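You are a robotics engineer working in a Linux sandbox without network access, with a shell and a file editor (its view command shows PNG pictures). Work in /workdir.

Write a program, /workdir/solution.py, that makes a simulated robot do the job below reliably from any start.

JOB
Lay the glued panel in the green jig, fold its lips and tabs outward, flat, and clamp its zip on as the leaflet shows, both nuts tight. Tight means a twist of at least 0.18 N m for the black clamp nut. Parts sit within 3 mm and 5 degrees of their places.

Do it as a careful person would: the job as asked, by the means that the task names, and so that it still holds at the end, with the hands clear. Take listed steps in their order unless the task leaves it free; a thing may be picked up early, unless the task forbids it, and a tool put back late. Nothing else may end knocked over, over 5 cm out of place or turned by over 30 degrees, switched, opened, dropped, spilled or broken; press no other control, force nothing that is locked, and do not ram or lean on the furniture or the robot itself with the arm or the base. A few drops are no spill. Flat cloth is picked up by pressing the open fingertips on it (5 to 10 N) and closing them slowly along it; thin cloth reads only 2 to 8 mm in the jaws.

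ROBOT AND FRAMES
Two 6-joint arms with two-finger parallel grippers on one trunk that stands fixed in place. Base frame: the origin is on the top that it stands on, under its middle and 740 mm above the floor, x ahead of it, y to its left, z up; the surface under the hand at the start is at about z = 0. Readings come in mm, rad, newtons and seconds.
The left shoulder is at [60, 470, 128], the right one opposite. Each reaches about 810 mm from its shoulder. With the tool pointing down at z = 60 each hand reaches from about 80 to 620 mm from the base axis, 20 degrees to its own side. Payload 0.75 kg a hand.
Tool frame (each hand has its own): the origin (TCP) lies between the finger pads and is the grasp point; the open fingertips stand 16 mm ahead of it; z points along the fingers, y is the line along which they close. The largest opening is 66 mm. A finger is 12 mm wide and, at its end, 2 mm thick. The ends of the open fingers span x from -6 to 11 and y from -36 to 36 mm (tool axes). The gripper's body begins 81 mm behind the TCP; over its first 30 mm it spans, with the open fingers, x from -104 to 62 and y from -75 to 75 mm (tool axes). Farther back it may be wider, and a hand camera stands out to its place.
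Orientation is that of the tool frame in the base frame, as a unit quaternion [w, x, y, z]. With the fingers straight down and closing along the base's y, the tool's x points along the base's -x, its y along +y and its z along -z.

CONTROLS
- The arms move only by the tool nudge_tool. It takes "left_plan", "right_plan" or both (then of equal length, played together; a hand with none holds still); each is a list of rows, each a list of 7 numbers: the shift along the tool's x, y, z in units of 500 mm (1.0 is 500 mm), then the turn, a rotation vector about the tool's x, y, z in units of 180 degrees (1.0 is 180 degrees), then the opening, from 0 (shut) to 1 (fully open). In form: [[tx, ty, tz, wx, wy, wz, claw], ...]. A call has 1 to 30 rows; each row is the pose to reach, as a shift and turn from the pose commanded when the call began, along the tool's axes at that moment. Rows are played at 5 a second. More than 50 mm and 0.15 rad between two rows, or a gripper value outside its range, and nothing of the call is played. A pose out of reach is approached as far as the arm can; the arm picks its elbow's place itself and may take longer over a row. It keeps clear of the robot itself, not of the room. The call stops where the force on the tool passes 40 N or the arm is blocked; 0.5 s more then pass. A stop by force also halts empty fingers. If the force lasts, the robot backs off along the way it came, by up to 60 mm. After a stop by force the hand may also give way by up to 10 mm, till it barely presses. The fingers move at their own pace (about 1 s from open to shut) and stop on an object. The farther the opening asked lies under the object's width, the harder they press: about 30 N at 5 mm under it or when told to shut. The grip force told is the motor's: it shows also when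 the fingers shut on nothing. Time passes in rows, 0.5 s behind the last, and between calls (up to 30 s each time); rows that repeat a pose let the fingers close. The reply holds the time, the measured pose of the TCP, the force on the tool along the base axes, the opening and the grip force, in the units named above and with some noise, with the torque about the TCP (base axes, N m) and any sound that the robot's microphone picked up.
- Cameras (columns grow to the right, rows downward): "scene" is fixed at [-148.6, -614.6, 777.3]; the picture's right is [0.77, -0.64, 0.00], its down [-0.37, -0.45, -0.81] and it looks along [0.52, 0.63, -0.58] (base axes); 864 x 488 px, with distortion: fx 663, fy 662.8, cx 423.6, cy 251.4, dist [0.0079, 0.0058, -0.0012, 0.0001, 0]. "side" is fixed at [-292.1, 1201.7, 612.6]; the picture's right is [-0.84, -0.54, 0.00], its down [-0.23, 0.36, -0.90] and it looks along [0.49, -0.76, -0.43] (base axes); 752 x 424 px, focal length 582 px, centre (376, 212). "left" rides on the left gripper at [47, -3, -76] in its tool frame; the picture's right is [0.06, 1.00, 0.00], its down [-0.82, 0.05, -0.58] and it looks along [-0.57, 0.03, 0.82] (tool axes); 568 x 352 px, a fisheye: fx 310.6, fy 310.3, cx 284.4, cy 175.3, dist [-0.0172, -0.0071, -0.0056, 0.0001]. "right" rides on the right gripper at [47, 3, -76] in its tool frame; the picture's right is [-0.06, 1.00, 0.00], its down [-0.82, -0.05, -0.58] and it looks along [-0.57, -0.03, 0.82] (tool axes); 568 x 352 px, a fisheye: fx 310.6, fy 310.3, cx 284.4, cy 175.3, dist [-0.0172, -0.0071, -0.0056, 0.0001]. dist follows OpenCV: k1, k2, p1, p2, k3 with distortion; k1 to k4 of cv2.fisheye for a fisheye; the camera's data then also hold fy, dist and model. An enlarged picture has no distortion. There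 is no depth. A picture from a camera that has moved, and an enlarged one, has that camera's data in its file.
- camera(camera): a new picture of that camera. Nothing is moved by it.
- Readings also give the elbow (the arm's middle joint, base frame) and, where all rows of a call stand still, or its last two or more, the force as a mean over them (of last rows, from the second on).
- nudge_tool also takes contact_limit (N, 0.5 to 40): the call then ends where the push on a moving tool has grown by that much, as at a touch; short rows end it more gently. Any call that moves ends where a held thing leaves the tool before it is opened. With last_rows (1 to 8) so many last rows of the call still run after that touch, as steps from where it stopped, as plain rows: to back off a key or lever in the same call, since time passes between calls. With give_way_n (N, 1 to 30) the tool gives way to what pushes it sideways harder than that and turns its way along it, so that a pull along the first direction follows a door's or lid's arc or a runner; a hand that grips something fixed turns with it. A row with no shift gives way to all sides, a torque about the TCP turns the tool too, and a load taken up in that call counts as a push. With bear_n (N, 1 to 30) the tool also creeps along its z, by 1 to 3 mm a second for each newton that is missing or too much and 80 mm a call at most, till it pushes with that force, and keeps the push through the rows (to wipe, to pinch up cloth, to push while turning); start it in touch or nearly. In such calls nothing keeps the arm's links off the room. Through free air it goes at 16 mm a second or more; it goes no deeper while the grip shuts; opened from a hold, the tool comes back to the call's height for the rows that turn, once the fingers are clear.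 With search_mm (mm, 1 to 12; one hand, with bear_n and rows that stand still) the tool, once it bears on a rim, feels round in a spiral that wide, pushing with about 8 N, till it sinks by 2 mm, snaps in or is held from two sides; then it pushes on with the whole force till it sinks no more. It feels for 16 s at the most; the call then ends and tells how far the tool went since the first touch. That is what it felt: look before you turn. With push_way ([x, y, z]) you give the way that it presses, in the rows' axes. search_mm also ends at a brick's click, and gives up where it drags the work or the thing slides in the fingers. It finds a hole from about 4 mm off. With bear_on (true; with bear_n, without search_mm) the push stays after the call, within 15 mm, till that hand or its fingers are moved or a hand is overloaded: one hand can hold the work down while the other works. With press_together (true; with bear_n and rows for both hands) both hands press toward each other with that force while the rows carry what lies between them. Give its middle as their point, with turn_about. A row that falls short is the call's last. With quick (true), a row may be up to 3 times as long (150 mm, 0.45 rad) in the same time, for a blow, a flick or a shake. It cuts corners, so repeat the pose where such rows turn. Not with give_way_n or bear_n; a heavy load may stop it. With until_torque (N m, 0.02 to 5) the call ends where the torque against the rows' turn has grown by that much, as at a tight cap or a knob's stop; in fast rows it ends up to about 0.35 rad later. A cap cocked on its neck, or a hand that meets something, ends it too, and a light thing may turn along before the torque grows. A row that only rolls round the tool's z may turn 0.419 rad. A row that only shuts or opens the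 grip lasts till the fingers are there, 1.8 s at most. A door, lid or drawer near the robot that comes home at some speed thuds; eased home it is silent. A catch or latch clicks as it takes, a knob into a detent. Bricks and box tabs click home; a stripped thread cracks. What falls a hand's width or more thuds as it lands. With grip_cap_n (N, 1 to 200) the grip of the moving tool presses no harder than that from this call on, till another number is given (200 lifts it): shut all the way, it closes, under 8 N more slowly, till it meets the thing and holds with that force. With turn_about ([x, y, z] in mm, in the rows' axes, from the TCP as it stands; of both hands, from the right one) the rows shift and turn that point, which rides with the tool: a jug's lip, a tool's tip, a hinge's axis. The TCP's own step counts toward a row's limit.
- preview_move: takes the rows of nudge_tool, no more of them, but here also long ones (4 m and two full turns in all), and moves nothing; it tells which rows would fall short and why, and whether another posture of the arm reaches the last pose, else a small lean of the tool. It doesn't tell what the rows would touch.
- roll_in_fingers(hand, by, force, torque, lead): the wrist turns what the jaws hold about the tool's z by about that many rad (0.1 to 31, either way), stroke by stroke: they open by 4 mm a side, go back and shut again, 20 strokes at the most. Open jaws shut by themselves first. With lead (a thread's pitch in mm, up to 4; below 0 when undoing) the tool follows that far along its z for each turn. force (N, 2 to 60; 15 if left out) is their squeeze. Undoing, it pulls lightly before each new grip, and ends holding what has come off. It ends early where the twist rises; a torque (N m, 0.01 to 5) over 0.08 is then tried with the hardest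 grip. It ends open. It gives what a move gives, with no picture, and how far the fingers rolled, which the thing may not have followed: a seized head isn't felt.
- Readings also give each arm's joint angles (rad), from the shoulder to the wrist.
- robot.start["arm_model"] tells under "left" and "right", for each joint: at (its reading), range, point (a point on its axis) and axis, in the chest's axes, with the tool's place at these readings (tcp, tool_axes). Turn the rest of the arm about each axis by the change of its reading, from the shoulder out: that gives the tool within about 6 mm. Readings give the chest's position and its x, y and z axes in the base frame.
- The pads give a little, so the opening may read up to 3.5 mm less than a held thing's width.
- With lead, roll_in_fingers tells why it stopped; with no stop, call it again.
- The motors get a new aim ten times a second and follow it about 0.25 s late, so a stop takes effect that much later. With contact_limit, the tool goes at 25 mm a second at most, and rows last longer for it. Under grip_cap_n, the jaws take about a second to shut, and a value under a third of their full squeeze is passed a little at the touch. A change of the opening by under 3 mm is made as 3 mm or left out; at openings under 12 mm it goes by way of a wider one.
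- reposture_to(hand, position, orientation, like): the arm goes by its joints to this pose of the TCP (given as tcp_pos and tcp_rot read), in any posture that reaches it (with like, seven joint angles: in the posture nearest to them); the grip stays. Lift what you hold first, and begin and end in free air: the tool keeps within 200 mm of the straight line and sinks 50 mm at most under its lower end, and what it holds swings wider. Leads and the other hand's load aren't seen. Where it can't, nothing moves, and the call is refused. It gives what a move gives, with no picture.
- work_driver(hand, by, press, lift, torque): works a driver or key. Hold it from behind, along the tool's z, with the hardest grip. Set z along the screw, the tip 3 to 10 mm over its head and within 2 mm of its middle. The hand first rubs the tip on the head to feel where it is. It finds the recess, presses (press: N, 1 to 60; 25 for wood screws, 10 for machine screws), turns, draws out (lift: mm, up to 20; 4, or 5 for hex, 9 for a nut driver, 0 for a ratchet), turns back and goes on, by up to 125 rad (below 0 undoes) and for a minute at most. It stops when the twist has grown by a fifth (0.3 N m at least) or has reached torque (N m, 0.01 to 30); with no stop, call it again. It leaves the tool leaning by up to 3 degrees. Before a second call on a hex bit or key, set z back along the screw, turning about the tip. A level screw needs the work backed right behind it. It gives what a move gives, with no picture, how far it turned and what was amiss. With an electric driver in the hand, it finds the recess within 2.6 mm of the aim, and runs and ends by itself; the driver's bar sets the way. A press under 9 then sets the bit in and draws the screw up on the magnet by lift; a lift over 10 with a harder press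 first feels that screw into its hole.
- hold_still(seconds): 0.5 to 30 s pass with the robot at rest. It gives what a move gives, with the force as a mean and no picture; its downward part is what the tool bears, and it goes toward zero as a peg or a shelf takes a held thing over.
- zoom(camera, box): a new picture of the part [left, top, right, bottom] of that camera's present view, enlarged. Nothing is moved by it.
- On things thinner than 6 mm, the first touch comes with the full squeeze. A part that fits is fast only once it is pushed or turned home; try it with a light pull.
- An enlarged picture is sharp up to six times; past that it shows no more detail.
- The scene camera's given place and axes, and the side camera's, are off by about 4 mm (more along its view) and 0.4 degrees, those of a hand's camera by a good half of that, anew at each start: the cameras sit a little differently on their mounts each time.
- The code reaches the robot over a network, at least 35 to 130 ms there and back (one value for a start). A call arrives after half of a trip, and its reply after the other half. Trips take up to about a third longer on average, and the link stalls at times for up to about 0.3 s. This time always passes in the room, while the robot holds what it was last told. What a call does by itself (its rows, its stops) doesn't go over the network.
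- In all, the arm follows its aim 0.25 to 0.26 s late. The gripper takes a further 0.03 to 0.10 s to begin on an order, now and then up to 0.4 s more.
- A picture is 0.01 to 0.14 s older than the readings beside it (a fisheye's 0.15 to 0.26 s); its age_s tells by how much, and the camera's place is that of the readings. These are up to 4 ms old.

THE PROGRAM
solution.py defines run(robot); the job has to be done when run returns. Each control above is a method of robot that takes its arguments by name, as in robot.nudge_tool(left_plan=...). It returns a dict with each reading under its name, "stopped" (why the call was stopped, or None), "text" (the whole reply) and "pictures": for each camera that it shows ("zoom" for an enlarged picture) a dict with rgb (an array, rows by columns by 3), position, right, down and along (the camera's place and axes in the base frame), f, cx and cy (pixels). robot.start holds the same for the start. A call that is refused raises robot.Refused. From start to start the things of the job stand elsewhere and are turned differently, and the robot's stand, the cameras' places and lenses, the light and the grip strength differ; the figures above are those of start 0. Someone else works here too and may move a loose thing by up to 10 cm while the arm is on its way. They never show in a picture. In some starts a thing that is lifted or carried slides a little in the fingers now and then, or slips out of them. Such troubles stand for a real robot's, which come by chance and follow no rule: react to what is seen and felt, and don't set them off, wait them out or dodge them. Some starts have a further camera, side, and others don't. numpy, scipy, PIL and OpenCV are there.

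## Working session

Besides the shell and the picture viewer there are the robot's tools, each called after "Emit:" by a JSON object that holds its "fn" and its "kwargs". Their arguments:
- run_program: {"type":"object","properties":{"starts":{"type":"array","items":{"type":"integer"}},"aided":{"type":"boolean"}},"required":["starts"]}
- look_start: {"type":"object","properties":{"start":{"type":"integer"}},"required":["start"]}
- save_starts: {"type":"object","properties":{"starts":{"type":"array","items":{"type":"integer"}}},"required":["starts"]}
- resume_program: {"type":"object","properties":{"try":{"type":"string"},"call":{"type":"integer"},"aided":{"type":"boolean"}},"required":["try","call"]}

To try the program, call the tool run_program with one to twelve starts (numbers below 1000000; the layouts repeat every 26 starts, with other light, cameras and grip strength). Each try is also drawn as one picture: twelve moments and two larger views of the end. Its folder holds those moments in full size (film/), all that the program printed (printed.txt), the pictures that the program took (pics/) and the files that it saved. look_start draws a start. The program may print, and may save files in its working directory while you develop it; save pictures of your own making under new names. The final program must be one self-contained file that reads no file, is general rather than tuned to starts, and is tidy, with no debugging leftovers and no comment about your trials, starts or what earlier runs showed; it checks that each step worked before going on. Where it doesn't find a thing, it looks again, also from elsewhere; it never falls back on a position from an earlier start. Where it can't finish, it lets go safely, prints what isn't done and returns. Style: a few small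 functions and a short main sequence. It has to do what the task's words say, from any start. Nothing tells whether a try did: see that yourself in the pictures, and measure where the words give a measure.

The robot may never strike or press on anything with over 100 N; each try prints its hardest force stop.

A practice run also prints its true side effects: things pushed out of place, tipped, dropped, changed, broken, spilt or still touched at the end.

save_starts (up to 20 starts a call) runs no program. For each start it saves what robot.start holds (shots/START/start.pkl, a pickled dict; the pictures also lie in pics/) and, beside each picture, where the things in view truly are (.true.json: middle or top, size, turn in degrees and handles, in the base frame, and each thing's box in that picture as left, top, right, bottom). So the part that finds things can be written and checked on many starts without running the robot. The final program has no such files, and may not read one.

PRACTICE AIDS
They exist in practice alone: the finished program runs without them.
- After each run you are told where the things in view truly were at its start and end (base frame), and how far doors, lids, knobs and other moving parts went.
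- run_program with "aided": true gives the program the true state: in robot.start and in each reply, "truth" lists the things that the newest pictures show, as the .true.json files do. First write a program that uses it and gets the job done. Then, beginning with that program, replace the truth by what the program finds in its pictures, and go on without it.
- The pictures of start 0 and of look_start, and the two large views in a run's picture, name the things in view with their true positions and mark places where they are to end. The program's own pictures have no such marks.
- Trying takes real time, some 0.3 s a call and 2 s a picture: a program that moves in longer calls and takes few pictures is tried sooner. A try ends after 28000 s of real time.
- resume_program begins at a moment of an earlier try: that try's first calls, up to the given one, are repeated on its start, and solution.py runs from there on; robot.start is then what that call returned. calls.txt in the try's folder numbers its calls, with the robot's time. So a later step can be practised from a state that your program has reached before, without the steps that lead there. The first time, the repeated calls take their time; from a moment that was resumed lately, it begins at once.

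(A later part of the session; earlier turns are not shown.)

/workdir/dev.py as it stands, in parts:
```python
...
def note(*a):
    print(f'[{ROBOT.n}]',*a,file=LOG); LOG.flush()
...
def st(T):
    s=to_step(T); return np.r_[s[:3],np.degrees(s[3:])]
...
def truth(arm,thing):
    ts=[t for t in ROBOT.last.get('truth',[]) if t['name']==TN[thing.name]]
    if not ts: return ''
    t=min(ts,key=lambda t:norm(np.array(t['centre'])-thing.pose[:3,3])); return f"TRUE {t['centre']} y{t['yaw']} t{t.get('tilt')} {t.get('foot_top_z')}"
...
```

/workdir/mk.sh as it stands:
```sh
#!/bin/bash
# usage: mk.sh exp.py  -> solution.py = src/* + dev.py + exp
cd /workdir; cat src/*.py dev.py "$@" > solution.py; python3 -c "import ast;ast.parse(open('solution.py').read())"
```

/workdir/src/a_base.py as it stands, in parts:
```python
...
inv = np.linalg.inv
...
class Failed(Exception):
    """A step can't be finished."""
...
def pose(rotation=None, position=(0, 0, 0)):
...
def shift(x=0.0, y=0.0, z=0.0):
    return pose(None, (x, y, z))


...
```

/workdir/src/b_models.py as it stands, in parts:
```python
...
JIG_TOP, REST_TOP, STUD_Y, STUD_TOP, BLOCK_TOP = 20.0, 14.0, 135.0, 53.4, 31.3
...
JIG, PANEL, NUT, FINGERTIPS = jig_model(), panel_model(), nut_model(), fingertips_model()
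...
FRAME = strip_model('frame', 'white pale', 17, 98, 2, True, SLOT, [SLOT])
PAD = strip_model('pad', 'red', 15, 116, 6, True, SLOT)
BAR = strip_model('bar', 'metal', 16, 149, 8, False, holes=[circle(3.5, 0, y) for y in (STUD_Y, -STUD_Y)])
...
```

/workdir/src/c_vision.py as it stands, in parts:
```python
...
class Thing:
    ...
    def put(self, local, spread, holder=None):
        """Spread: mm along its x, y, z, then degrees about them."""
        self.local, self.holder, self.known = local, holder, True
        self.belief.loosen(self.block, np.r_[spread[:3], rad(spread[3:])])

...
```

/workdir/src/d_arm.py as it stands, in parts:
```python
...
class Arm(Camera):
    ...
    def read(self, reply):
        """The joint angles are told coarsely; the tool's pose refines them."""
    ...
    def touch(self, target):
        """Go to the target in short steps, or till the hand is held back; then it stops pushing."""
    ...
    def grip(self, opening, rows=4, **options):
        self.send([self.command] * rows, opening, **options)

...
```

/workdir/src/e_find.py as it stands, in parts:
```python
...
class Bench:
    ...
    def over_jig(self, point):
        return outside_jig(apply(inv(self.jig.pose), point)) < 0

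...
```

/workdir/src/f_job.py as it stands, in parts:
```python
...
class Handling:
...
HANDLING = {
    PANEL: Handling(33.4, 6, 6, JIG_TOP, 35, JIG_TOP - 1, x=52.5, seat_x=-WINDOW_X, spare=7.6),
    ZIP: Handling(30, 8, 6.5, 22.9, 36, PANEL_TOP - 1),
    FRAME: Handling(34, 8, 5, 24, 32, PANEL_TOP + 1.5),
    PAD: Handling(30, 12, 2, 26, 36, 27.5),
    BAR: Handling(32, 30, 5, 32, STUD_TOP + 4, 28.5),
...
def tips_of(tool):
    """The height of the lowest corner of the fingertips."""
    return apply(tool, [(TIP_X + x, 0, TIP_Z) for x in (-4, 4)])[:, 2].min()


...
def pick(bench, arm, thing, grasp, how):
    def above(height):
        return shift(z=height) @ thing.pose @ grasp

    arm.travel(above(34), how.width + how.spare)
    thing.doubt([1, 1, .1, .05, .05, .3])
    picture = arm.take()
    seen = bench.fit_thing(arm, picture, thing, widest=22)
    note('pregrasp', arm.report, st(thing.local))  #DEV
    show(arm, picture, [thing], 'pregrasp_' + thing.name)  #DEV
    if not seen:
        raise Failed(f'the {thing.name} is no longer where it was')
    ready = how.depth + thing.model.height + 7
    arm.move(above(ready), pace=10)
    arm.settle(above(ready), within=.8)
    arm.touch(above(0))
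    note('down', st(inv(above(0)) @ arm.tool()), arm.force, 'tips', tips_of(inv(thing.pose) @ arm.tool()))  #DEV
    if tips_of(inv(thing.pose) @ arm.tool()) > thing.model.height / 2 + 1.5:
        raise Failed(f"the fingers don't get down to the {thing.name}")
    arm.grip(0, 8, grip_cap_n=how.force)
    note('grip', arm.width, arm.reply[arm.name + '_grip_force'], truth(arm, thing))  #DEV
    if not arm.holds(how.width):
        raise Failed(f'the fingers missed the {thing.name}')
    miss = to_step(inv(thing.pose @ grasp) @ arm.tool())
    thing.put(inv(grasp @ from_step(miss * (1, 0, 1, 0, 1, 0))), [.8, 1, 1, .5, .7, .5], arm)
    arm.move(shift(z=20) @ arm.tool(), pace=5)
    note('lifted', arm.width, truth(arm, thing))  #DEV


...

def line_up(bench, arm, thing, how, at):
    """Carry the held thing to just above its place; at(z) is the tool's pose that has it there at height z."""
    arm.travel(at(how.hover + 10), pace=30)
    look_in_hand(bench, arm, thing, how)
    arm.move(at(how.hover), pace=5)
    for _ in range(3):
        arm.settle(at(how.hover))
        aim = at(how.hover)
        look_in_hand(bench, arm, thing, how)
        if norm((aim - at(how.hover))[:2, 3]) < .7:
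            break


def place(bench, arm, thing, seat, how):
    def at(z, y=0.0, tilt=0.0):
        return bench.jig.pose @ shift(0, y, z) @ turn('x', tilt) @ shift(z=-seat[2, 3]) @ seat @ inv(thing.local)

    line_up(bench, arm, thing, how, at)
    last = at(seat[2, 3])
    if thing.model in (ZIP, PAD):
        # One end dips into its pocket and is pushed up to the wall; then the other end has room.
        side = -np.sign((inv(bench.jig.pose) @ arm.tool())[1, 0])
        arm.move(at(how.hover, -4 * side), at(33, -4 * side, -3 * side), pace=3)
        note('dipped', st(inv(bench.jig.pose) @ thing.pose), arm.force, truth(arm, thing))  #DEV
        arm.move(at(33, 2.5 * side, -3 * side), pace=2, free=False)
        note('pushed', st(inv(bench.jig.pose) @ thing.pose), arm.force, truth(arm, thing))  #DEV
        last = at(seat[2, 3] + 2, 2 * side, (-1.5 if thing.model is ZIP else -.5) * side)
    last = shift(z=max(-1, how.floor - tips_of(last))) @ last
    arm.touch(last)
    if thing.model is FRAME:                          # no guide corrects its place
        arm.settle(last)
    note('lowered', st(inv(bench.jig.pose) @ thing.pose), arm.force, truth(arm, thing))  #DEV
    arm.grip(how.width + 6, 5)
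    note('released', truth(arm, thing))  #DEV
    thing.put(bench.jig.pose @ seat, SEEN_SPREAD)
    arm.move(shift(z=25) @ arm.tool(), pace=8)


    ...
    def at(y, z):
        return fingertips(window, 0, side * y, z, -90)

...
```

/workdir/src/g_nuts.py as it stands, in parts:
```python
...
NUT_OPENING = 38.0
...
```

```bash
cd /workdir; cat src/g_nuts.py src/h_main.py; cat dev.py
```

```text
# ---------------------------------------------------------------- the nuts

NUT_OPENING = 38.0
TIGHT, SNUG = .27, .38                                # N m at the wrist, whose own friction takes .05: the least, the aim
HAND = np.array([(x, side * y, z) for side in (1, -1) for left, right, y, z in      # its outside, open round a nut
                 [(-3, 9, 23, 16), (-10, 16, 29, -2), (-26, 32, 44, -46), (-104, 70, 75, -81), (-104, 70, 25, -81)]
                 for x in np.linspace(left, right, 5)])


def clear_notch(bench):
    """A nut in the jig's notch would be shut in by the panel.  A corner of the shut fingertips drags it out by its hole."""
    def hook(point, z):
        return shift(*point[:2], z) @ turn('z', yaw_of(notch) - 90) @ turn('y', -35) @ DOWN @ shift(-TIP_X - 4.5, 0, -TIP_Z)

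    arm, nut, notch = bench.use(bench.left), bench.nuts[0], bench.jig.pose @ shift(-100)
    for _ in range(5):
        go_to_view(arm, notch, 90, [0])
        picture = arm.take()
        bench.fit_jig(arm, picture, widest=11)
        found = any(recognise(bench, arm, picture, nut, T, .2) for T in sightings(arm, picture, nut, 0, notch[:2, 3], 36))
        show(arm, picture, [bench.jig, nut], 'notch')  #DEV
        nut.known = False
        if not found:
            return
        nut.rests_at(0)
        hole = nut.pose[:3, 3]
        arm.travel(hook(hole, NUT.height + 9), 0)
        arm.settle(hook(hole, NUT.height + 9))
        arm.touch(hook(hole, NUT.height - 3))
        note('drag', st(inv(hook(hole, 15)) @ arm.tool()), (arm.tool() - hook(hole, 15))[:3, 3], truth(arm, nut))  #DEV
        arm.move(hook(hole, NUT.height - 3.5), hook(apply(notch, (-70, 0, 0)), NUT.height - 3.5), pace=4, free=False)
        note('dragged', arm.force, truth(arm, nut))  #DEV
        arm.move(shift(z=20) @ arm.tool(), pace=8)
    raise Failed("a nut can't be got out of the jig's notch")


def crowding(bench, nut, tool):
    """How close the hand comes to the jig, to the other nut and to the leaflet, whose ends may lie just beside the nut."""
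    points = apply(inv(bench.jig.pose) @ tool, HAND)
    x, y, z = points.T
    here, other = [(inv(bench.jig.pose) @ n.pose)[:2, 3] for n in sorted(bench.nuts, key=lambda n: n is not nut)]
    end = np.clip(abs(here[1]) - 40, 165, 260) if here[0] > LEAFLET_FOOT else 260
    gaps = [np.maximum(.8 * (LEAFLET_FOOT + LEAFLET_SLOPE * z - x), abs(y) - end),
            np.maximum([outside_jig(point) for point in points], z - BAR_TOP),
            np.maximum(norm(points[:, :2] - other, axis=1) - 14, z - NUT.height)]
    return sum(np.maximum(25 - gap.min(), 0) ** 2 for gap in gaps) / 20


def choose_nut_grasp(bench, nut, tried):
    """The roomiest way to take the nut.  Its frame is turned so that the fingers close along its x."""
    arm, ahead = bench.use(bench.left), bench.left.azimuth(nut.pose @ DOWN)
    grasps = {lean: grasp_at(NUT, 8 * np.sin(rad(lean)), -90, lean) for lean in range(-30, 21, 10)}
    poses = {yaw: shift(*nut.pose[:3, 3]) @ turn('z', yaw + 90) for yaw in range(-180, 180, 15)}
    options = [(crowding(bench, nut, poses[yaw] @ grasps[lean]) + abs(wrap(yaw - ahead)) / 150 + abs(lean) / 8
                + 20 * sum(abs(wrap(yaw - other, 180)) < 25 for other in tried), yaw, lean)
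               for yaw in poses for lean in grasps]
    for _, yaw, lean in sorted(options):
        if all(arm.reaches(shift(z=z) @ poses[yaw] @ grasps[lean]) for z in (0, 35)):
            note('grasp nut', yaw, lean, _)  #DEV
            nut.put(poses[yaw], [1, 1, .3, .05, .05, .05])
            return arm, grasps[lean], yaw
    raise Failed('a nut lies out of reach')


def put_on_stud(bench, arm, nut, stud):
    """Slip the held nut over the stud, down to where the thread begins, and let go of it."""
    def turned(yaw):
        return lambda z: bench.jig.pose @ stud @ shift(z=z) @ turn('z', yaw) @ inv(nut.local)

    ahead = arm.azimuth(bench.jig.pose @ stud @ DOWN) - yaw_of(bench.jig.pose) + 90
    ways = [turned(ahead + side * yaw) for yaw in range(0, 151, 30) for side in (1, -1)]
    at = next((at for bend in (30, 16) for at in ways if arm.reaches(at(STUD_TOP + 15), bend)), ways[0])
    for _ in range(3):
        line_up(bench, arm, nut, HANDLING[NUT], at)
        arm.touch(at(STUD_TOP - 9))
        note('lowered', st(inv(bench.jig.pose) @ nut.pose), arm.force, truth(arm, nut))  #DEV
        if (inv(bench.jig.pose) @ nut.pose)[2, 3] < STUD_TOP - 4:
            arm.grip(NUT_OPENING)
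            nut.put(bench.jig.pose @ stud @ shift(z=STUD_TOP - 7), [.5, .5, 3, .1, .1, .1])
            return bench.stack.append(nut)
    raise Failed("the nut doesn't go onto its stud")


def around(bench, stud, yaw):
    """The tool on the stud's axis, with the fingertips just above the bar."""
    return shift(*apply(bench.jig.pose @ stud, (0, 0, BAR_TOP + 3.5 + TIP_Z))) @ turn('z', yaw) @ DOWN


def take_hold(bench, arm, stud):
    """Wind the open hand back, centre it on the stud, and shut it on the nut."""
    arm.roll(arm.joints[5] - 2.4)
    arm.settle(around(bench, stud, yaw_of(arm.tool() @ DOWN)), within=1.2)
    arm.grip(0, grip_cap_n=30)
    if not arm.holds(HANDLING[NUT].width):
        raise Failed('there is no nut on the stud')


def is_tight(arm):
    """Turn on in small steps; whether the twist gets high enough and stays so."""
    twists = [0, 0, 0]
    while len(twists) < 25 and np.mean(twists[-3:]) < SNUG:
        arm.roll(.035)
        twists.append(arm.twist)
    note('twists', twists)  #DEV
    return np.mean(twists[-3:]) > TIGHT


def screw_down(bench, stud):
    """Turn the nut on this stud stroke by stroke till it is tight."""
    arm = bench.use(bench.left)
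    start = around(bench, stud, yaw_of(arm.tool() @ DOWN))
    if norm((start - arm.tool())[:2, 3]) > 15:
        arm.travel(shift(z=20) @ start, NUT_OPENING)
    arm.move(start, pace=4, opening=NUT_OPENING)
    for _ in range(14):
        take_hold(bench, arm, stud)
        tight = not arm.roll(4.8, until_torque=.12) and is_tight(arm)
        note('stroke', round(arm.joints[5], 2), st(inv(bench.jig.pose @ stud) @ arm.tool())[:3], arm.width, arm.force, arm.twist, tight)  #DEV
        arm.grip(NUT_OPENING, 3)
        if tight:
            return arm.move(shift(z=30) @ arm.tool(), pace=8)
    raise Failed("the nut doesn't get tight")


def fetch_nut(bench, nut, stud):
    """Find a nut and put it on a stud.  The other one is looked for first, so that the hand keeps clear of it."""
    tried = []
    for other in bench.nuts:
        if other is not nut and not other.known:
            locate(bench, other)
    for _ in range(8):
        locate(bench, nut)
        arm, grasp, yaw = choose_nut_grasp(bench, nut, tried)
        tried = [] if carry(bench, arm, nut, grasp, lambda: put_on_stud(bench, arm, nut, stud)) else tried + [yaw]
        if nut in bench.stack:
            return
    raise Failed("a nut can't be put on its stud")


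# ---------------------------------------------------------------- the job

def succeeds(bench, step, *arguments):
    """Give a step three tries; after a failed one the hands let go and rise."""
    for _ in range(3):
        try:
            step(bench, *arguments)
            return True
        except (Failed, bench.robot.Refused, np.linalg.LinAlgError) as trouble:
            print('Trouble:', trouble)
            note('setback', trouble)  #DEV
            for arm in (bench.left, bench.right):
                with suppress(Failed, bench.robot.Refused):
                    let_go(arm)
    return False


def run(robot):
    bench = Bench(robot)
    bench = prepare(bench)  #DEV
    steps = [('find the jig', survey), ('clear its notch', clear_notch), ('lay the panel', lay, bench.panel),
             ('fold the lips and tabs', fold)]
    steps += [(f'lay the {part.name}', lay, part) for part in (bench.zip, bench.frame, bench.pad, bench.bar)]
    for nut, side, stud in zip(bench.nuts, ('left', 'right'), (shift(y=STUD_Y), shift(y=-STUD_Y))):
        steps += [(f'put on the {side} nut', fetch_nut, nut, stud), (f'tighten the {side} nut', screw_down, stud)]
    steps = steps[FIRST:LAST]  #DEV
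    while steps and succeeds(bench, *steps[0][1:]):
        save(bench, steps[0][0])  #DEV
        steps.pop(0)
    for arm in (bench.left, bench.right):
        succeeds(bench, Bench.park, arm)
    print('Not done: ' + '; '.join(step[0] for step in steps) if steps else 'The zip is clamped and both nuts are tight.')
    finish(bench, steps)  #DEV


# ---- dev helpers (not in final)
import pickle, json, time, glob
np.set_printoptions(precision=2, suppress=True, linewidth=200)
LOG=open('log.txt','a'); ROBOT=None
def note(*a):
    print(f'[{ROBOT.n}]',*a,file=LOG); LOG.flush()
log=note
def overlay(camera,picture,things,name,sc=2):
    im=cv2.resize(np.clip(picture.rgb[:,:,::-1],0,255).astype(np.uint8),None,fx=sc,fy=sc,interpolation=cv2.INTER_CUBIC)
    for t in things:
        T=inv(camera.eye(picture))@t.pose
        for o in t.model.outlines:
            P=apply(T,o.seen_from(inv(T)[:3,3]))
            for u,v in (picture.project(P[P[:,2]>5])+.5)*sc-.5:
                if abs(u)<5000 and abs(v)<5000: cv2.circle(im,(int(u*16),int(v*16)),16,(255,0,255),-1,cv2.LINE_AA,4)
    if name: cv2.imwrite(name,im)
    return im
def show(camera,picture,things,name): overlay(camera,picture,things,f'{ROBOT.n:03d}_{name}.jpg')
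def tpose(t): return shift(t['centre'][0],t['centre'][1],t['foot_top_z'][0])@turn('z',t['yaw']+90)
def st(T):
    s=to_step(T); return np.r_[s[:3],np.degrees(s[3:])]
TN=dict(panel='glued purse panel',zip='black zip',frame='white stiffener frame',pad='red press pad',bar='press bar',nut='black clamp nut')
def truth(arm,thing):
    ts=[t for t in ROBOT.last.get('truth',[]) if t['name']==TN[thing.name]]
    if not ts: return ''
    t=min(ts,key=lambda t:norm(np.array(t['centre'])-thing.pose[:3,3])); return f"TRUE {t['centre']} y{t['yaw']} t{t.get('tilt')} {t.get('foot_top_z')}"
class Rec:
    """robot proxy: counts calls, keeps the replies"""
    def __init__(s,robot): s.r=robot; s.last=s.first=s.start=robot.start; s.Refused=robot.Refused; s.n=0; s.calls=[]; s.truth={t["name"]:t for t in robot.start.get("truth",[])}
    def __getattr__(s,k):
        f=getattr(s.r,k)
        def g(**kw):
            r=f(**kw); s.n+=1; s.calls.append((k,kw,r)); s.last=r
            for t in r.get('truth',[]): s.truth[t['name']]=t
            return r
        return g
    def dump(s): pickle.dump(dict(start=s.start,calls=s.calls),open('rec.pkl','wb'))
job=run; FIRST,LAST=0,None
def prepare(b): return b
def finish(b,steps):
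    b.robot.camera(camera='scene'); note('FINISH', [s[0] for s in steps])
    if steps: import builtins; builtins.print('NOT DONE',steps[0][0])
def main(robot): job(robot)
def run(robot):
    global ROBOT
    ROBOT=robot=Rec(robot)
    global print
    import builtins,traceback
    print=lambda *a,**k: builtins.print(*a,**k) if 'file' in k else None
    try: main(robot)
    except Exception as e: note(traceback.format_exc()); builtins.print('FAILED',repr(e))
    finally: robot.dump()
def parts(b): return [b.belief]+b.belief.parts
def save(b,tag=''):
    S=[]
    for o in parts(b):
        S.append({k:v for k,v in o.__dict__.items() if isinstance(v,(np.ndarray,float,int,bool,np.floating,np.bool_))})
        S[-1]['_holder']=getattr(getattr(o,'holder',None),'name',None)
    pickle.dump(dict(S=S,start=ROBOT.first,n=ROBOT.n,truth=ROBOT.truth,stack=[parts(b).index(t) for t in b.stack],extra={k:v for k,v in b.__dict__.items() if k=='rests'}),open(f'ck_{ROBOT.n}.pkl','wb')); note('checkpoint',tag)
def resume(robot,run,call):
    D=pickle.load(open(f'/workdir/runs/{run}/ck_{call}.pkl','rb')); now=robot.start; robot.start=robot.first=D['start']; robot.n=D['n']; robot.truth=D['truth']
    b=Bench(robot)
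    for o,S in zip(parts(b),D['S']):
        h=S.pop('_holder'); o.__dict__.update(S)
        if isinstance(o,Thing): o.holder=getattr(b,h) if h else None
    b.stack=[parts(b)[k] for k in D['stack']]; b.__dict__.update(D['extra'])
    if 'left_tcp_rot' in now: b.left.read(now); b.right.read(now)
    return b
def snap(robot,cam,name,box=None):
    r=robot.zoom(camera=cam,box=box)['pictures']['zoom'] if box else robot.camera(camera=cam)['pictures'][cam]
    cv2.imwrite(f'{robot.n:03d}_{name}.jpg',np.asarray(r['rgb'])[:,:,::-1])
def zoom_on(robot,cam,P,half,name):
    pic=Picture(robot.start['pictures'][cam]); T=inv(pic.told); u,v=pic.project(apply(T,np.array(P,float))); r=half*pic.lens['f']/apply(T,np.array(P,float))[2]
    W,H=pic.size; snap(robot,cam,name,[int(max(u-r,0)),int(max(v-r*.6,0)),int(min(u+r,W)),int(min(v+r*.6,H))])
def lips(robot): return [t['now'] for k,t in sorted(robot.truth.items()) if 'now' in t]
```

```bash
cd /workdir; cp -r src bak/src_055; python3 - <<'E'
import re
def sub(f,a,b):
    s=open(f).read(); assert s.count(a)==1,(f,a,s.count(a)); open(f,'w').write(s.replace(a,b))
sub('src/b_models.py',"'red', 15, 116, 6","'red', 14.7, 116, 6")
sub('src/f_job.py',"""    arm.touch(above(0))
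""","""    on_frame = thing.model in (PAD, BAR) and bench.over_jig(thing.pose[:3, 3])
    arm.touch(above(on_frame * np.clip(how.floor - tips_of(above(0)), 0, how.depth + 1.5)))
""")
sub('src/f_job.py',"""def place(bench, arm, thing, seat, how):""",'''def slip_over_stud(bench, arm, thing, how, at):
    """Lower the held thing till the stud is in its hole; if it lands on the stud's top, line it up again."""
    for _ in range(3):
        line_up(bench, arm, thing, how, at)
        arm.touch(at(STUD_TOP - 9))
        note('over stud', st(inv(bench.jig.pose) @ thing.pose), arm.force, truth(arm, thing))  #DEV
        if (inv(bench.jig.pose) @ thing.pose)[2, 3] < STUD_TOP - 4:
            return
    raise Failed(f"the {thing.name} doesn't go over the stud")


def place(bench, arm, thing, seat, how):''')
sub('src/f_job.py',"""    line_up(bench, arm, thing, how, at)
    last = at(seat[2, 3])
""","""    approach = slip_over_stud if thing.model is BAR else line_up
    approach(bench, arm, thing, how, at)
    last = at(seat[2, 3])
""")
sub('src/g_nuts.py',"""    for _ in range(3):
        line_up(bench, arm, nut, HANDLING[NUT], at)
        arm.touch(at(STUD_TOP - 9))
        note('lowered', st(inv(bench.jig.pose) @ nut.pose), arm.force, truth(arm, nut))  #DEV
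        if (inv(bench.jig.pose) @ nut.pose)[2, 3] < STUD_TOP - 4:
            arm.grip(NUT_OPENING)
            nut.put(bench.jig.pose @ stud @ shift(z=STUD_TOP - 7), [.5, .5, 3, .1, .1, .1])
            return bench.stack.append(nut)
    raise Failed("the nut doesn't go onto its stud")
""","""    slip_over_stud(bench, arm, nut, HANDLING[NUT], at)
    arm.grip(NUT_OPENING)
    nut.put(bench.jig.pose @ stud @ shift(z=STUD_TOP - 7), [.5, .5, 3, .1, .1, .1])
    bench.stack.append(nut)
""")
E
cat e3.py; ./mk.sh e3.py; cat lg.sh tr.py
```

```text
#!/bin/bash
# lg.sh run_start [pattern]
grep -hE "${2:-grasp |down|grip|lifted|in hand|trouble|lowered|released|seated|dipped|pushed|checkpoint|aslant}" /workdir/runs/$1*/log.txt | sed -E 's/ +/ /g; s/\[ /[/g; s/\.0([],])/\1/g' | cut -c1-${3:-200}
import pickle,sys
def trace(run,name,a=0,b=10**9):
    D=pickle.load(open(f'runs/{run}/rec.pkl','rb')); last=None
    for i,(k,kw,r) in enumerate(D['calls'],1):
        for t in r.get('truth',[]):
            if name in t['name'] and a<=i<=b:
                s=(t['centre'],t.get('yaw'),t.get('tilt'),t.get('foot_top_z'))
                if s!=last: print(i,k,s); last=s
if __name__=='__main__': trace(sys.argv[1],sys.argv[2],*map(int,sys.argv[3:]))
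```

Emit:
{"fn": "run_program", "kwargs": {"starts": [55,59,62,64], "aided": true}}

```text
start 55: the program ran to its end; ended at 1445 s after 746 calls; force stops 0; side effects: none; picture: runs/056_start55/film.png
truly, at the start (base frame, mm): glued purse panel middle [319.0, 402.0, 15.0], turned -91.0 degrees; black zip middle [223.0, -78.0, 17.0], turned -23.0 degrees; white stiffener frame middle [197.0, -139.0, 15.0], turned -23.0 degrees; red press pad middle [428.0, 98.0, 17.0], turned -91.0 degrees; press bar middle [492.0, 97.0, 18.0], turned -91.0 degrees; black clamp nut middle [426.0, 416.0, 8.0], turned 67.0 degrees; black clamp nut middle [444.0, 296.0, 8.0], turned 142.0 degrees; zip rest middle [210.0, -108.0, 7.0], turned -113.0 degrees; first end tab middle [351.0, 487.0, 18.0], turned to 68.0 degrees (shut 0.0, open 110.0); upper window lip middle [357.0, 401.0, 19.0], turned to 68.0 degrees (shut 0.0, open 110.0); lower window lip middle [343.0, 402.0, 19.0], turned to 68.0 degrees (shut 0.0, open 110.0); panel rest middle [319.0, 402.0, 7.0], turned -91.0 degrees; bar rest middle [460.0, 98.0, 7.0], turned -91.0 degrees; leaflet middle [634.0, 149.0, 133.0], turned -88.0 degrees; slotted plate middle [370.0, -365.0, 17.0], turned 0.0 degrees; plate rest middle [370.0, -365.0, 7.0], turned -90.0 degrees
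truly, at the end (base frame, mm): glued purse panel middle [304.0, 115.0, 21.0], turned -90.0 degrees; black zip middle [336.0, 114.0, 25.0], turned -90.0 degrees; white stiffener frame middle [334.0, 115.0, 24.0], turned -90.0 degrees; red press pad middle [336.0, 114.0, 28.0], turned -90.0 degrees; press bar middle [335.0, 114.0, 36.0], turned -90.0 degrees; black clamp nut middle [335.0, 250.0, 47.0], turned -50.0 degrees; black clamp nut middle [336.0, -20.0, 47.0], turned 26.0 degrees; letter e type middle [388.0, -467.0, 20.0], turned -90.0 degrees; letter r type middle [388.0, -511.0, 20.0], turned 90.0 degrees; panel rest middle [319.0, 402.0, 7.0], turned -91.0 degrees; slotted plate middle [370.0, -365.0, 17.0], turned 0.0 degrees; letter t type middle [442.0, -489.0, 20.0], turned -90.0 degrees; plate rest middle [370.0, -365.0, 7.0], turned -90.0 degrees; letter m type middle [442.0, -533.0, 20.0], turned -90.0 degrees; type board middle [415.0, -555.0, 5.0], turned -90.0 degrees; leaflet middle [609.0, -555.0, 133.0], turned -90.0 degrees
truly, parts that move: first end tab turns from 0 (shut) to 110 (open) degrees: 68 at the start, -0 to 68 on the way, -0 at the end; upper window lip turns from 0 (shut) to 110 (open) degrees: 68 at the start, -0 to 68 on the way, -0 at the end; lower window lip turns from 0 (shut) to 110 (open) degrees: 68 at the start, -0 to 68 on the way, -0 at the end; second end tab turns from 0 (shut) to 110 (open) degrees: 68 at the start, -0 to 68 on the way, 0 at the end

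start 59: the program ran to its end; ended at 254 s after 128 calls; force stops 3, the hardest at 40 N; side effects: none; picture: runs/056_start59/film.png
truly, at the start (base frame, mm): glued purse panel middle [244.0, 433.0, 15.0], turned -91.0 degrees; black zip middle [224.0, -87.0, 17.0], turned -9.0 degrees; white stiffener frame middle [214.0, -152.0, 15.0], turned -9.0 degrees; red press pad middle [438.0, 115.0, 17.0], turned -90.0 degrees; press bar middle [502.0, 115.0, 18.0], turned -90.0 degrees; black clamp nut middle [433.0, 462.0, 8.0], turned 174.0 degrees; black clamp nut middle [416.0, 315.0, 8.0], turned -116.0 degrees; letter e type middle [388.0, -467.0, 20.0], turned -90.0 degrees; letter r type middle [388.0, -511.0, 20.0], turned 90.0 degrees; letter t type middle [442.0, -489.0, 20.0], turned -90.0 degrees; letter m type middle [442.0, -533.0, 20.0], turned -90.0 degrees; slotted plate middle [370.0, -365.0, 17.0], turned 0.0 degrees; type board middle [415.0, -555.0, 5.0], turned -90.0 degrees; plate rest middle [370.0, -365.0, 7.0], turned -90.0 degrees; leaflet middle [609.0, -555.0, 133.0], turned -90.0 degrees; upper window lip middle [281.0, 432.0, 19.0], turned to 68.0 degrees (shut 0.0, open 110.0)
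truly, at the end (base frame, mm): glued purse panel middle [363.0, -36.0, 40.0], turned -88.0 degrees; black zip middle [224.0, -87.0, 17.0], turned -9.0 degrees; white stiffener frame middle [214.0, -152.0, 15.0], turned -9.0 degrees; red press pad middle [438.0, 115.0, 17.0], turned -90.0 degrees; press bar middle [502.0, 115.0, 18.0], turned -90.0 degrees; black clamp nut middle [433.0, 462.0, 8.0], turned 174.0 degrees; black clamp nut middle [416.0, 315.0, 8.0], turned -116.0 degrees; panel rest middle [244.0, 433.0, 7.0], turned -91.0 degrees; letter e type middle [388.0, -467.0, 20.0], turned -90.0 degrees; letter r type middle [388.0, -511.0, 20.0], turned 90.0 degrees; slotted plate middle [370.0, -365.0, 17.0], turned 0.0 degrees; plate rest middle [370.0, -365.0, 7.0], turned -90.0 degrees; letter t type middle [442.0, -489.0, 20.0], turned -90.0 degrees; letter m type middle [442.0, -533.0, 20.0], turned -90.0 degrees; type board middle [415.0, -555.0, 5.0], turned -90.0 degrees; leaflet middle [609.0, -555.0, 133.0], turned -90.0 degrees
truly, parts that move: upper window lip turns from 0 (shut) to 110 (open) degrees: 68 at the start, -0 to 68 on the way, -0 at the end; lower window lip turns from 0 (shut) to 110 (open) degrees: 68 at the start, 14.5 to 68 on the way, 29.5 at the end; second end tab turns from 0 (shut) to 110 (open) degrees: 68 at the start, 68 to 68 on the way, 68 at the end; first end tab turns from 0 (shut) to 110 (open) degrees: 68 at the start, 66.9 to 68 on the way, 66.9 at the end
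NOT DONE fold the lips and tabs

start 62: the program ran to its end; ended at 721 s after 407 calls; force stops 0; side effects: none; picture: runs/056_start62/film.png
truly, at the start (base frame, mm): glued purse panel middle [299.0, 475.0, 15.0], turned -82.0 degrees; black zip middle [196.0, -60.0, 17.0], turned -9.0 degrees; white stiffener frame middle [185.0, -125.0, 15.0], turned -9.0 degrees; red press pad middle [376.0, 145.0, 17.0], turned -90.0 degrees; press bar middle [440.0, 145.0, 18.0], turned -90.0 degrees; black clamp nut middle [177.0, 357.0, 8.0], turned 15.0 degrees; black clamp nut middle [497.0, 444.0, 8.0], turned 108.0 degrees; letter m type middle [392.0, -483.0, 20.0], turned -90.0 degrees; letter t type middle [392.0, -439.0, 20.0], turned -90.0 degrees; letter r type middle [338.0, -461.0, 20.0], turned 90.0 degrees; leaflet middle [559.0, -505.0, 133.0], turned -90.0 degrees; letter e type middle [338.0, -417.0, 20.0], turned -90.0 degrees; type board middle [365.0, -505.0, 5.0], turned -90.0 degrees; slotted plate middle [320.0, -315.0, 17.0], turned 0.0 degrees; plate rest middle [320.0, -315.0, 7.0], turned -90.0 degrees; lower window lip middle [322.0, 479.0, 19.0], turned to 68.0 degrees (shut 0.0, open 110.0)
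truly, at the end (base frame, mm): glued purse panel middle [256.0, 164.0, 21.0], turned -90.0 degrees; black zip middle [286.0, 164.0, 25.0], turned -90.0 degrees; white stiffener frame middle [286.0, 165.0, 24.0], turned -90.0 degrees; red press pad middle [286.0, 164.0, 28.0], turned -90.0 degrees; press bar middle [286.0, 164.0, 36.0], turned -90.0 degrees; black clamp nut middle [285.0, 30.0, 47.0], turned -36.0 degrees; black clamp nut middle [285.0, 300.0, 47.0], turned -81.0 degrees; letter r type middle [338.0, -461.0, 20.0], turned 90.0 degrees; panel rest middle [299.0, 475.0, 7.0], turned -82.0 degrees; letter e type middle [338.0, -417.0, 20.0], turned -90.0 degrees; letter m type middle [392.0, -483.0, 20.0], turned -90.0 degrees; letter t type middle [392.0, -439.0, 20.0], turned -90.0 degrees; type board middle [365.0, -505.0, 5.0], turned -90.0 degrees; slotted plate middle [320.0, -315.0, 17.0], turned 0.0 degrees; plate rest middle [320.0, -315.0, 7.0], turned -90.0 degrees; leaflet middle [559.0, -505.0, 133.0], turned -90.0 degrees
truly, parts that move: lower window lip turns from 0 (shut) to 110 (open) degrees: 68 at the start, -0 to 68 on the way, -0 at the end; upper window lip turns from 0 (shut) to 110 (open) degrees: 68 at the start, -0 to 68 on the way, -0 at the end; second end tab turns from 0 (shut) to 110 (open) degrees: 68 at the start, -0 to 68 on the way, -0 at the end; first end tab turns from 0 (shut) to 110 (open) degrees: 68 at the start, -0 to 68 on the way, -0 at the end

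start 64: the program ran to its end; ended at 755 s after 425 calls; force stops 0; side effects: none; picture: runs/056_start64/film.png
truly, at the start (base frame, mm): glued purse panel middle [262.0, 402.0, 15.0], turned -81.0 degrees; black zip middle [270.0, -143.0, 17.0], turned -25.0 degrees; white stiffener frame middle [241.0, -202.0, 15.0], turned -25.0 degrees; red press pad middle [431.0, 112.0, 17.0], turned -89.0 degrees; press bar middle [495.0, 114.0, 18.0], turned -89.0 degrees; black clamp nut middle [432.0, 310.0, 8.0], turned -48.0 degrees; black clamp nut middle [522.0, 421.0, 8.0], turned 77.0 degrees; zip rest middle [255.0, -172.0, 7.0], turned -115.0 degrees; upper window lip middle [298.0, 407.0, 19.0], turned to 68.0 degrees (shut 0.0, open 110.0); lower window lip middle [285.0, 405.0, 19.0], turned to 68.0 degrees (shut 0.0, open 110.0); bar rest middle [463.0, 113.0, 7.0], turned -89.0 degrees; second end tab middle [305.0, 322.0, 18.0], turned to 68.0 degrees (shut 0.0, open 110.0); panel rest middle [262.0, 402.0, 7.0], turned -81.0 degrees; leaflet middle [631.0, 148.0, 133.0], turned -90.0 degrees; slotted plate middle [370.0, -365.0, 17.0], turned 0.0 degrees; plate rest middle [370.0, -365.0, 7.0], turned -90.0 degrees
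truly, at the end (base frame, mm): glued purse panel middle [304.0, 115.0, 21.0], turned -90.0 degrees; black zip middle [335.0, 114.0, 25.0], turned -90.0 degrees; white stiffener frame middle [335.0, 114.0, 24.0], turned -89.0 degrees; red press pad middle [335.0, 114.0, 28.0], turned -90.0 degrees; press bar middle [335.0, 115.0, 36.0], turned -90.0 degrees; black clamp nut middle [335.0, 250.0, 47.0], turned -131.0 degrees; black clamp nut middle [336.0, -20.0, 47.0], turned 35.0 degrees; letter e type middle [388.0, -467.0, 20.0], turned -90.0 degrees; letter r type middle [388.0, -511.0, 20.0], turned 90.0 degrees; panel rest middle [262.0, 402.0, 7.0], turned -81.0 degrees; slotted plate middle [370.0, -365.0, 17.0], turned 0.0 degrees; plate rest middle [370.0, -365.0, 7.0], turned -90.0 degrees; letter t type middle [442.0, -489.0, 20.0], turned -90.0 degrees; letter m type middle [442.0, -533.0, 20.0], turned -90.0 degrees; type board middle [415.0, -555.0, 5.0], turned -90.0 degrees; leaflet middle [609.0, -555.0, 133.0], turned -90.0 degrees
truly, parts that move: upper window lip turns from 0 (shut) to 110 (open) degrees: 68 at the start, -0 to 68 on the way, -0 at the end; lower window lip turns from 0 (shut) to 110 (open) degrees: 68 at the start, -0 to 68 on the way, -0 at the end; second end tab turns from 0 (shut) to 110 (open) degrees: 68 at the start, -0 to 68 on the way, -0 at the end; first end tab turns from 0 (shut) to 110 (open) degrees: 68 at the start, -0 to 68 on the way, -0 at the end
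```

```bash
cd /workdir; ./lg.sh 056_start59 'calibrate|grasp |down|grip|lifted|in hand|trouble|lowered|released|seated|checkpoint|aslant|lips|tab|folded|setback' 230
```

```text
[5] calibrate left 0.8 192/209 e58/71 s0.02 1 [338. 110.87 -0. -0. 0. -0.11] [-0.35 -0.13 -0.13 1.41 -0.66 1.38] [-0.04 -1.34 -1.5 0.04 -0. 0. ]
[7] calibrate left 1.9 134/156 e36/52 s0.04 2 [335.99 111.46 0. 0. 0. -0.01] [-0.2 0.05 -0.36 1.59 -0.33 1.69] [0.13 -1.61 -1.49 -0.13 -0.07 -0.02]
[9] calibrate left 1.2 151/214 e43/87 s-0.15 3 [335.56 111.12 0. 0. 0. 0.02] [-0.1 0.09 -0.41 1.59 -0.35 1.8 ] [0.18 -1.64 -1.51 -0.13 -0.1 -0.05]
[11] calibrate left 0.6 176/227 e56/93 s-0.02 4 [336.88 111.91 0. 0. 0. -0.05] [-0.35 0.04 -0.33 1.65 -0.38 1.46] [0.13 -1.72 -1.5 -0.17 -0.08 -0.04]
[13] calibrate left 1.0 68/96 e16/40 s-0.15 5 [335.95 112.22 0. 0. 0. 0. ] [-0.27 -0.06 -0.2 1.67 -0.37 1.6 ] [0.18 -1.76 -1.51 -0.18 -0.11 -0.05]
[16] calibrate right 10.4 269/312 e100/127 s-0.02 1 [337.77 115.02 0. 0. -0. 0.21] [-1.9 -1.08 1.64 4.47 -0.71 1.65] [1.26 -0.91 -1.58 -0.14 0.04 0.04]
[18] calibrate right 1.8 143/149 e46/46 s0.07 2 [338.37 115.91 0. 0. -0. 0.26] [-1.8 -0.9 1.46 4.22 -0.69 1.72] [1.11 -1.12 -1.6 -0.26 0.11 0.07]
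[20] calibrate right 0.5 150/169 e53/62 s-0.09 3 [338.1 115.78 0. 0. -0. 0.23] [-1.73 -0.94 1.55 4.18 -0.71 1.82] [1.05 -1.11 -1.58 -0.28 0.14 0.08]
[22] calibrate right 2.2 174/233 e68/105 s-0.14 4 [337.74 115.85 0.01 -0. -0. 0.18] [-1.7 -0.78 1.22 4.21 -0.44 1.93] [0.98 -1.32 -1.52 -0.33 0.16 0.09]
[22] checkpoint find the jig
[25] checkpoint clear its notch
[29] grasp panel left 0 -90 0 30
[31] pregrasp 1.4 63/66 e14/14 s0.10 [245.36 431.32 14.06 -0. -0.01 -0.25]
[39] down [0.32 -0.95 -0.26 0.4 -0.12 0.35] [0.7 -1.1 -1.1] tips -5.7508516961578025
[40] grip 33.7 3.9 TRUE [243, 433, 15] y-91.0 t0 [14, 16]
[41] lifted 33.7 TRUE [242, 433, 35] y-91.0 t0 [34, 36]
[43] in hand True 4.6 30/42 e6/12 s0.01 [0.56 -52.8 7.62 124.53 125.95 4.5 ] in jig [-31.57 -2.11 45.66 -3.33 0.14 -0.56] TRUE [304, 115, 44] y-90.0 t1 [42, 46]
[49] in hand True 9.0 43/43 e13/13 s0.04 [1.2 -52.56 9.66 127.55 126.75 -1.38] in jig [-30.36 0.84 33.13 4.83 -1.06 1.09] TRUE [305, 117, 33] y-89.0 t4 [24, 42]
[54] in hand True 0.0 33/42 e4/13 s-0.00 [1. -52.56 9.57 127.59 126.74 -1.52] in jig [-30.49 -0.37 35.65 -0.04 -0.1 0.12] TRUE [305, 116, 36] y-90.0 t1 [33, 38]
[61] lowered [-29.62 -1. 27.17 -0.52 -0.51 0.03] [-0.1 -1.1 -2.2] TRUE [306, 115, 27] y-90.0 t1 [25, 30]
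[62] released TRUE [305, 115, 21] y-90.0 t0 [20, 21]
[67] aslant panel 0.2 91/91 e38/38 s-0.04 True
[67] seated? panel [0.36 0.2 0.27 -0.07 -0.37 0.06] TRUE [305, 115, 21] y-90.0 t0 [20, 21]
[67] checkpoint lay the panel
[75] lips [-2. 4.6 6.5] [68, 59.6, 68, 63.6]
[78] setback the left hand was stopped: stopped in row 7 (left hand): the force on the tool passed its limit at 40 N (the readings are from after the stop); the commanded pose is now the measured one
[92] lips [-6.9 8.9 15. ] [66.9, 29, 68, -0]
[97] tab [1.9 -3. 12. ] [66.9, 29.5, 68, -0]
[101] setback the left hand was stopped: stopped in row 10 (left hand): the force on the tool passed its limit at 40 N (the readings are from after the stop); the commanded pose is now the measured one
[113] lips [-0.6 1.8 3.9] [66.9, 29.5, 68, -0]
[118] tab [4.1 -3.2 4.1] [66.9, 29.5, 68, -0]
[122] setback the left hand was stopped: stopped in row 10 (left hand): the force on the tool passed its limit at 40 N (the readings are from after the stop); the commanded pose is now the measured one
[128] FINISH ['fold the lips and tabs', 'lay the zip', 'lay the frame', 'lay the pad', 'lay the bar', 'put on the left nut', 'tighten the left nut', 'put on the right nut', 'tighten the right nut']
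```

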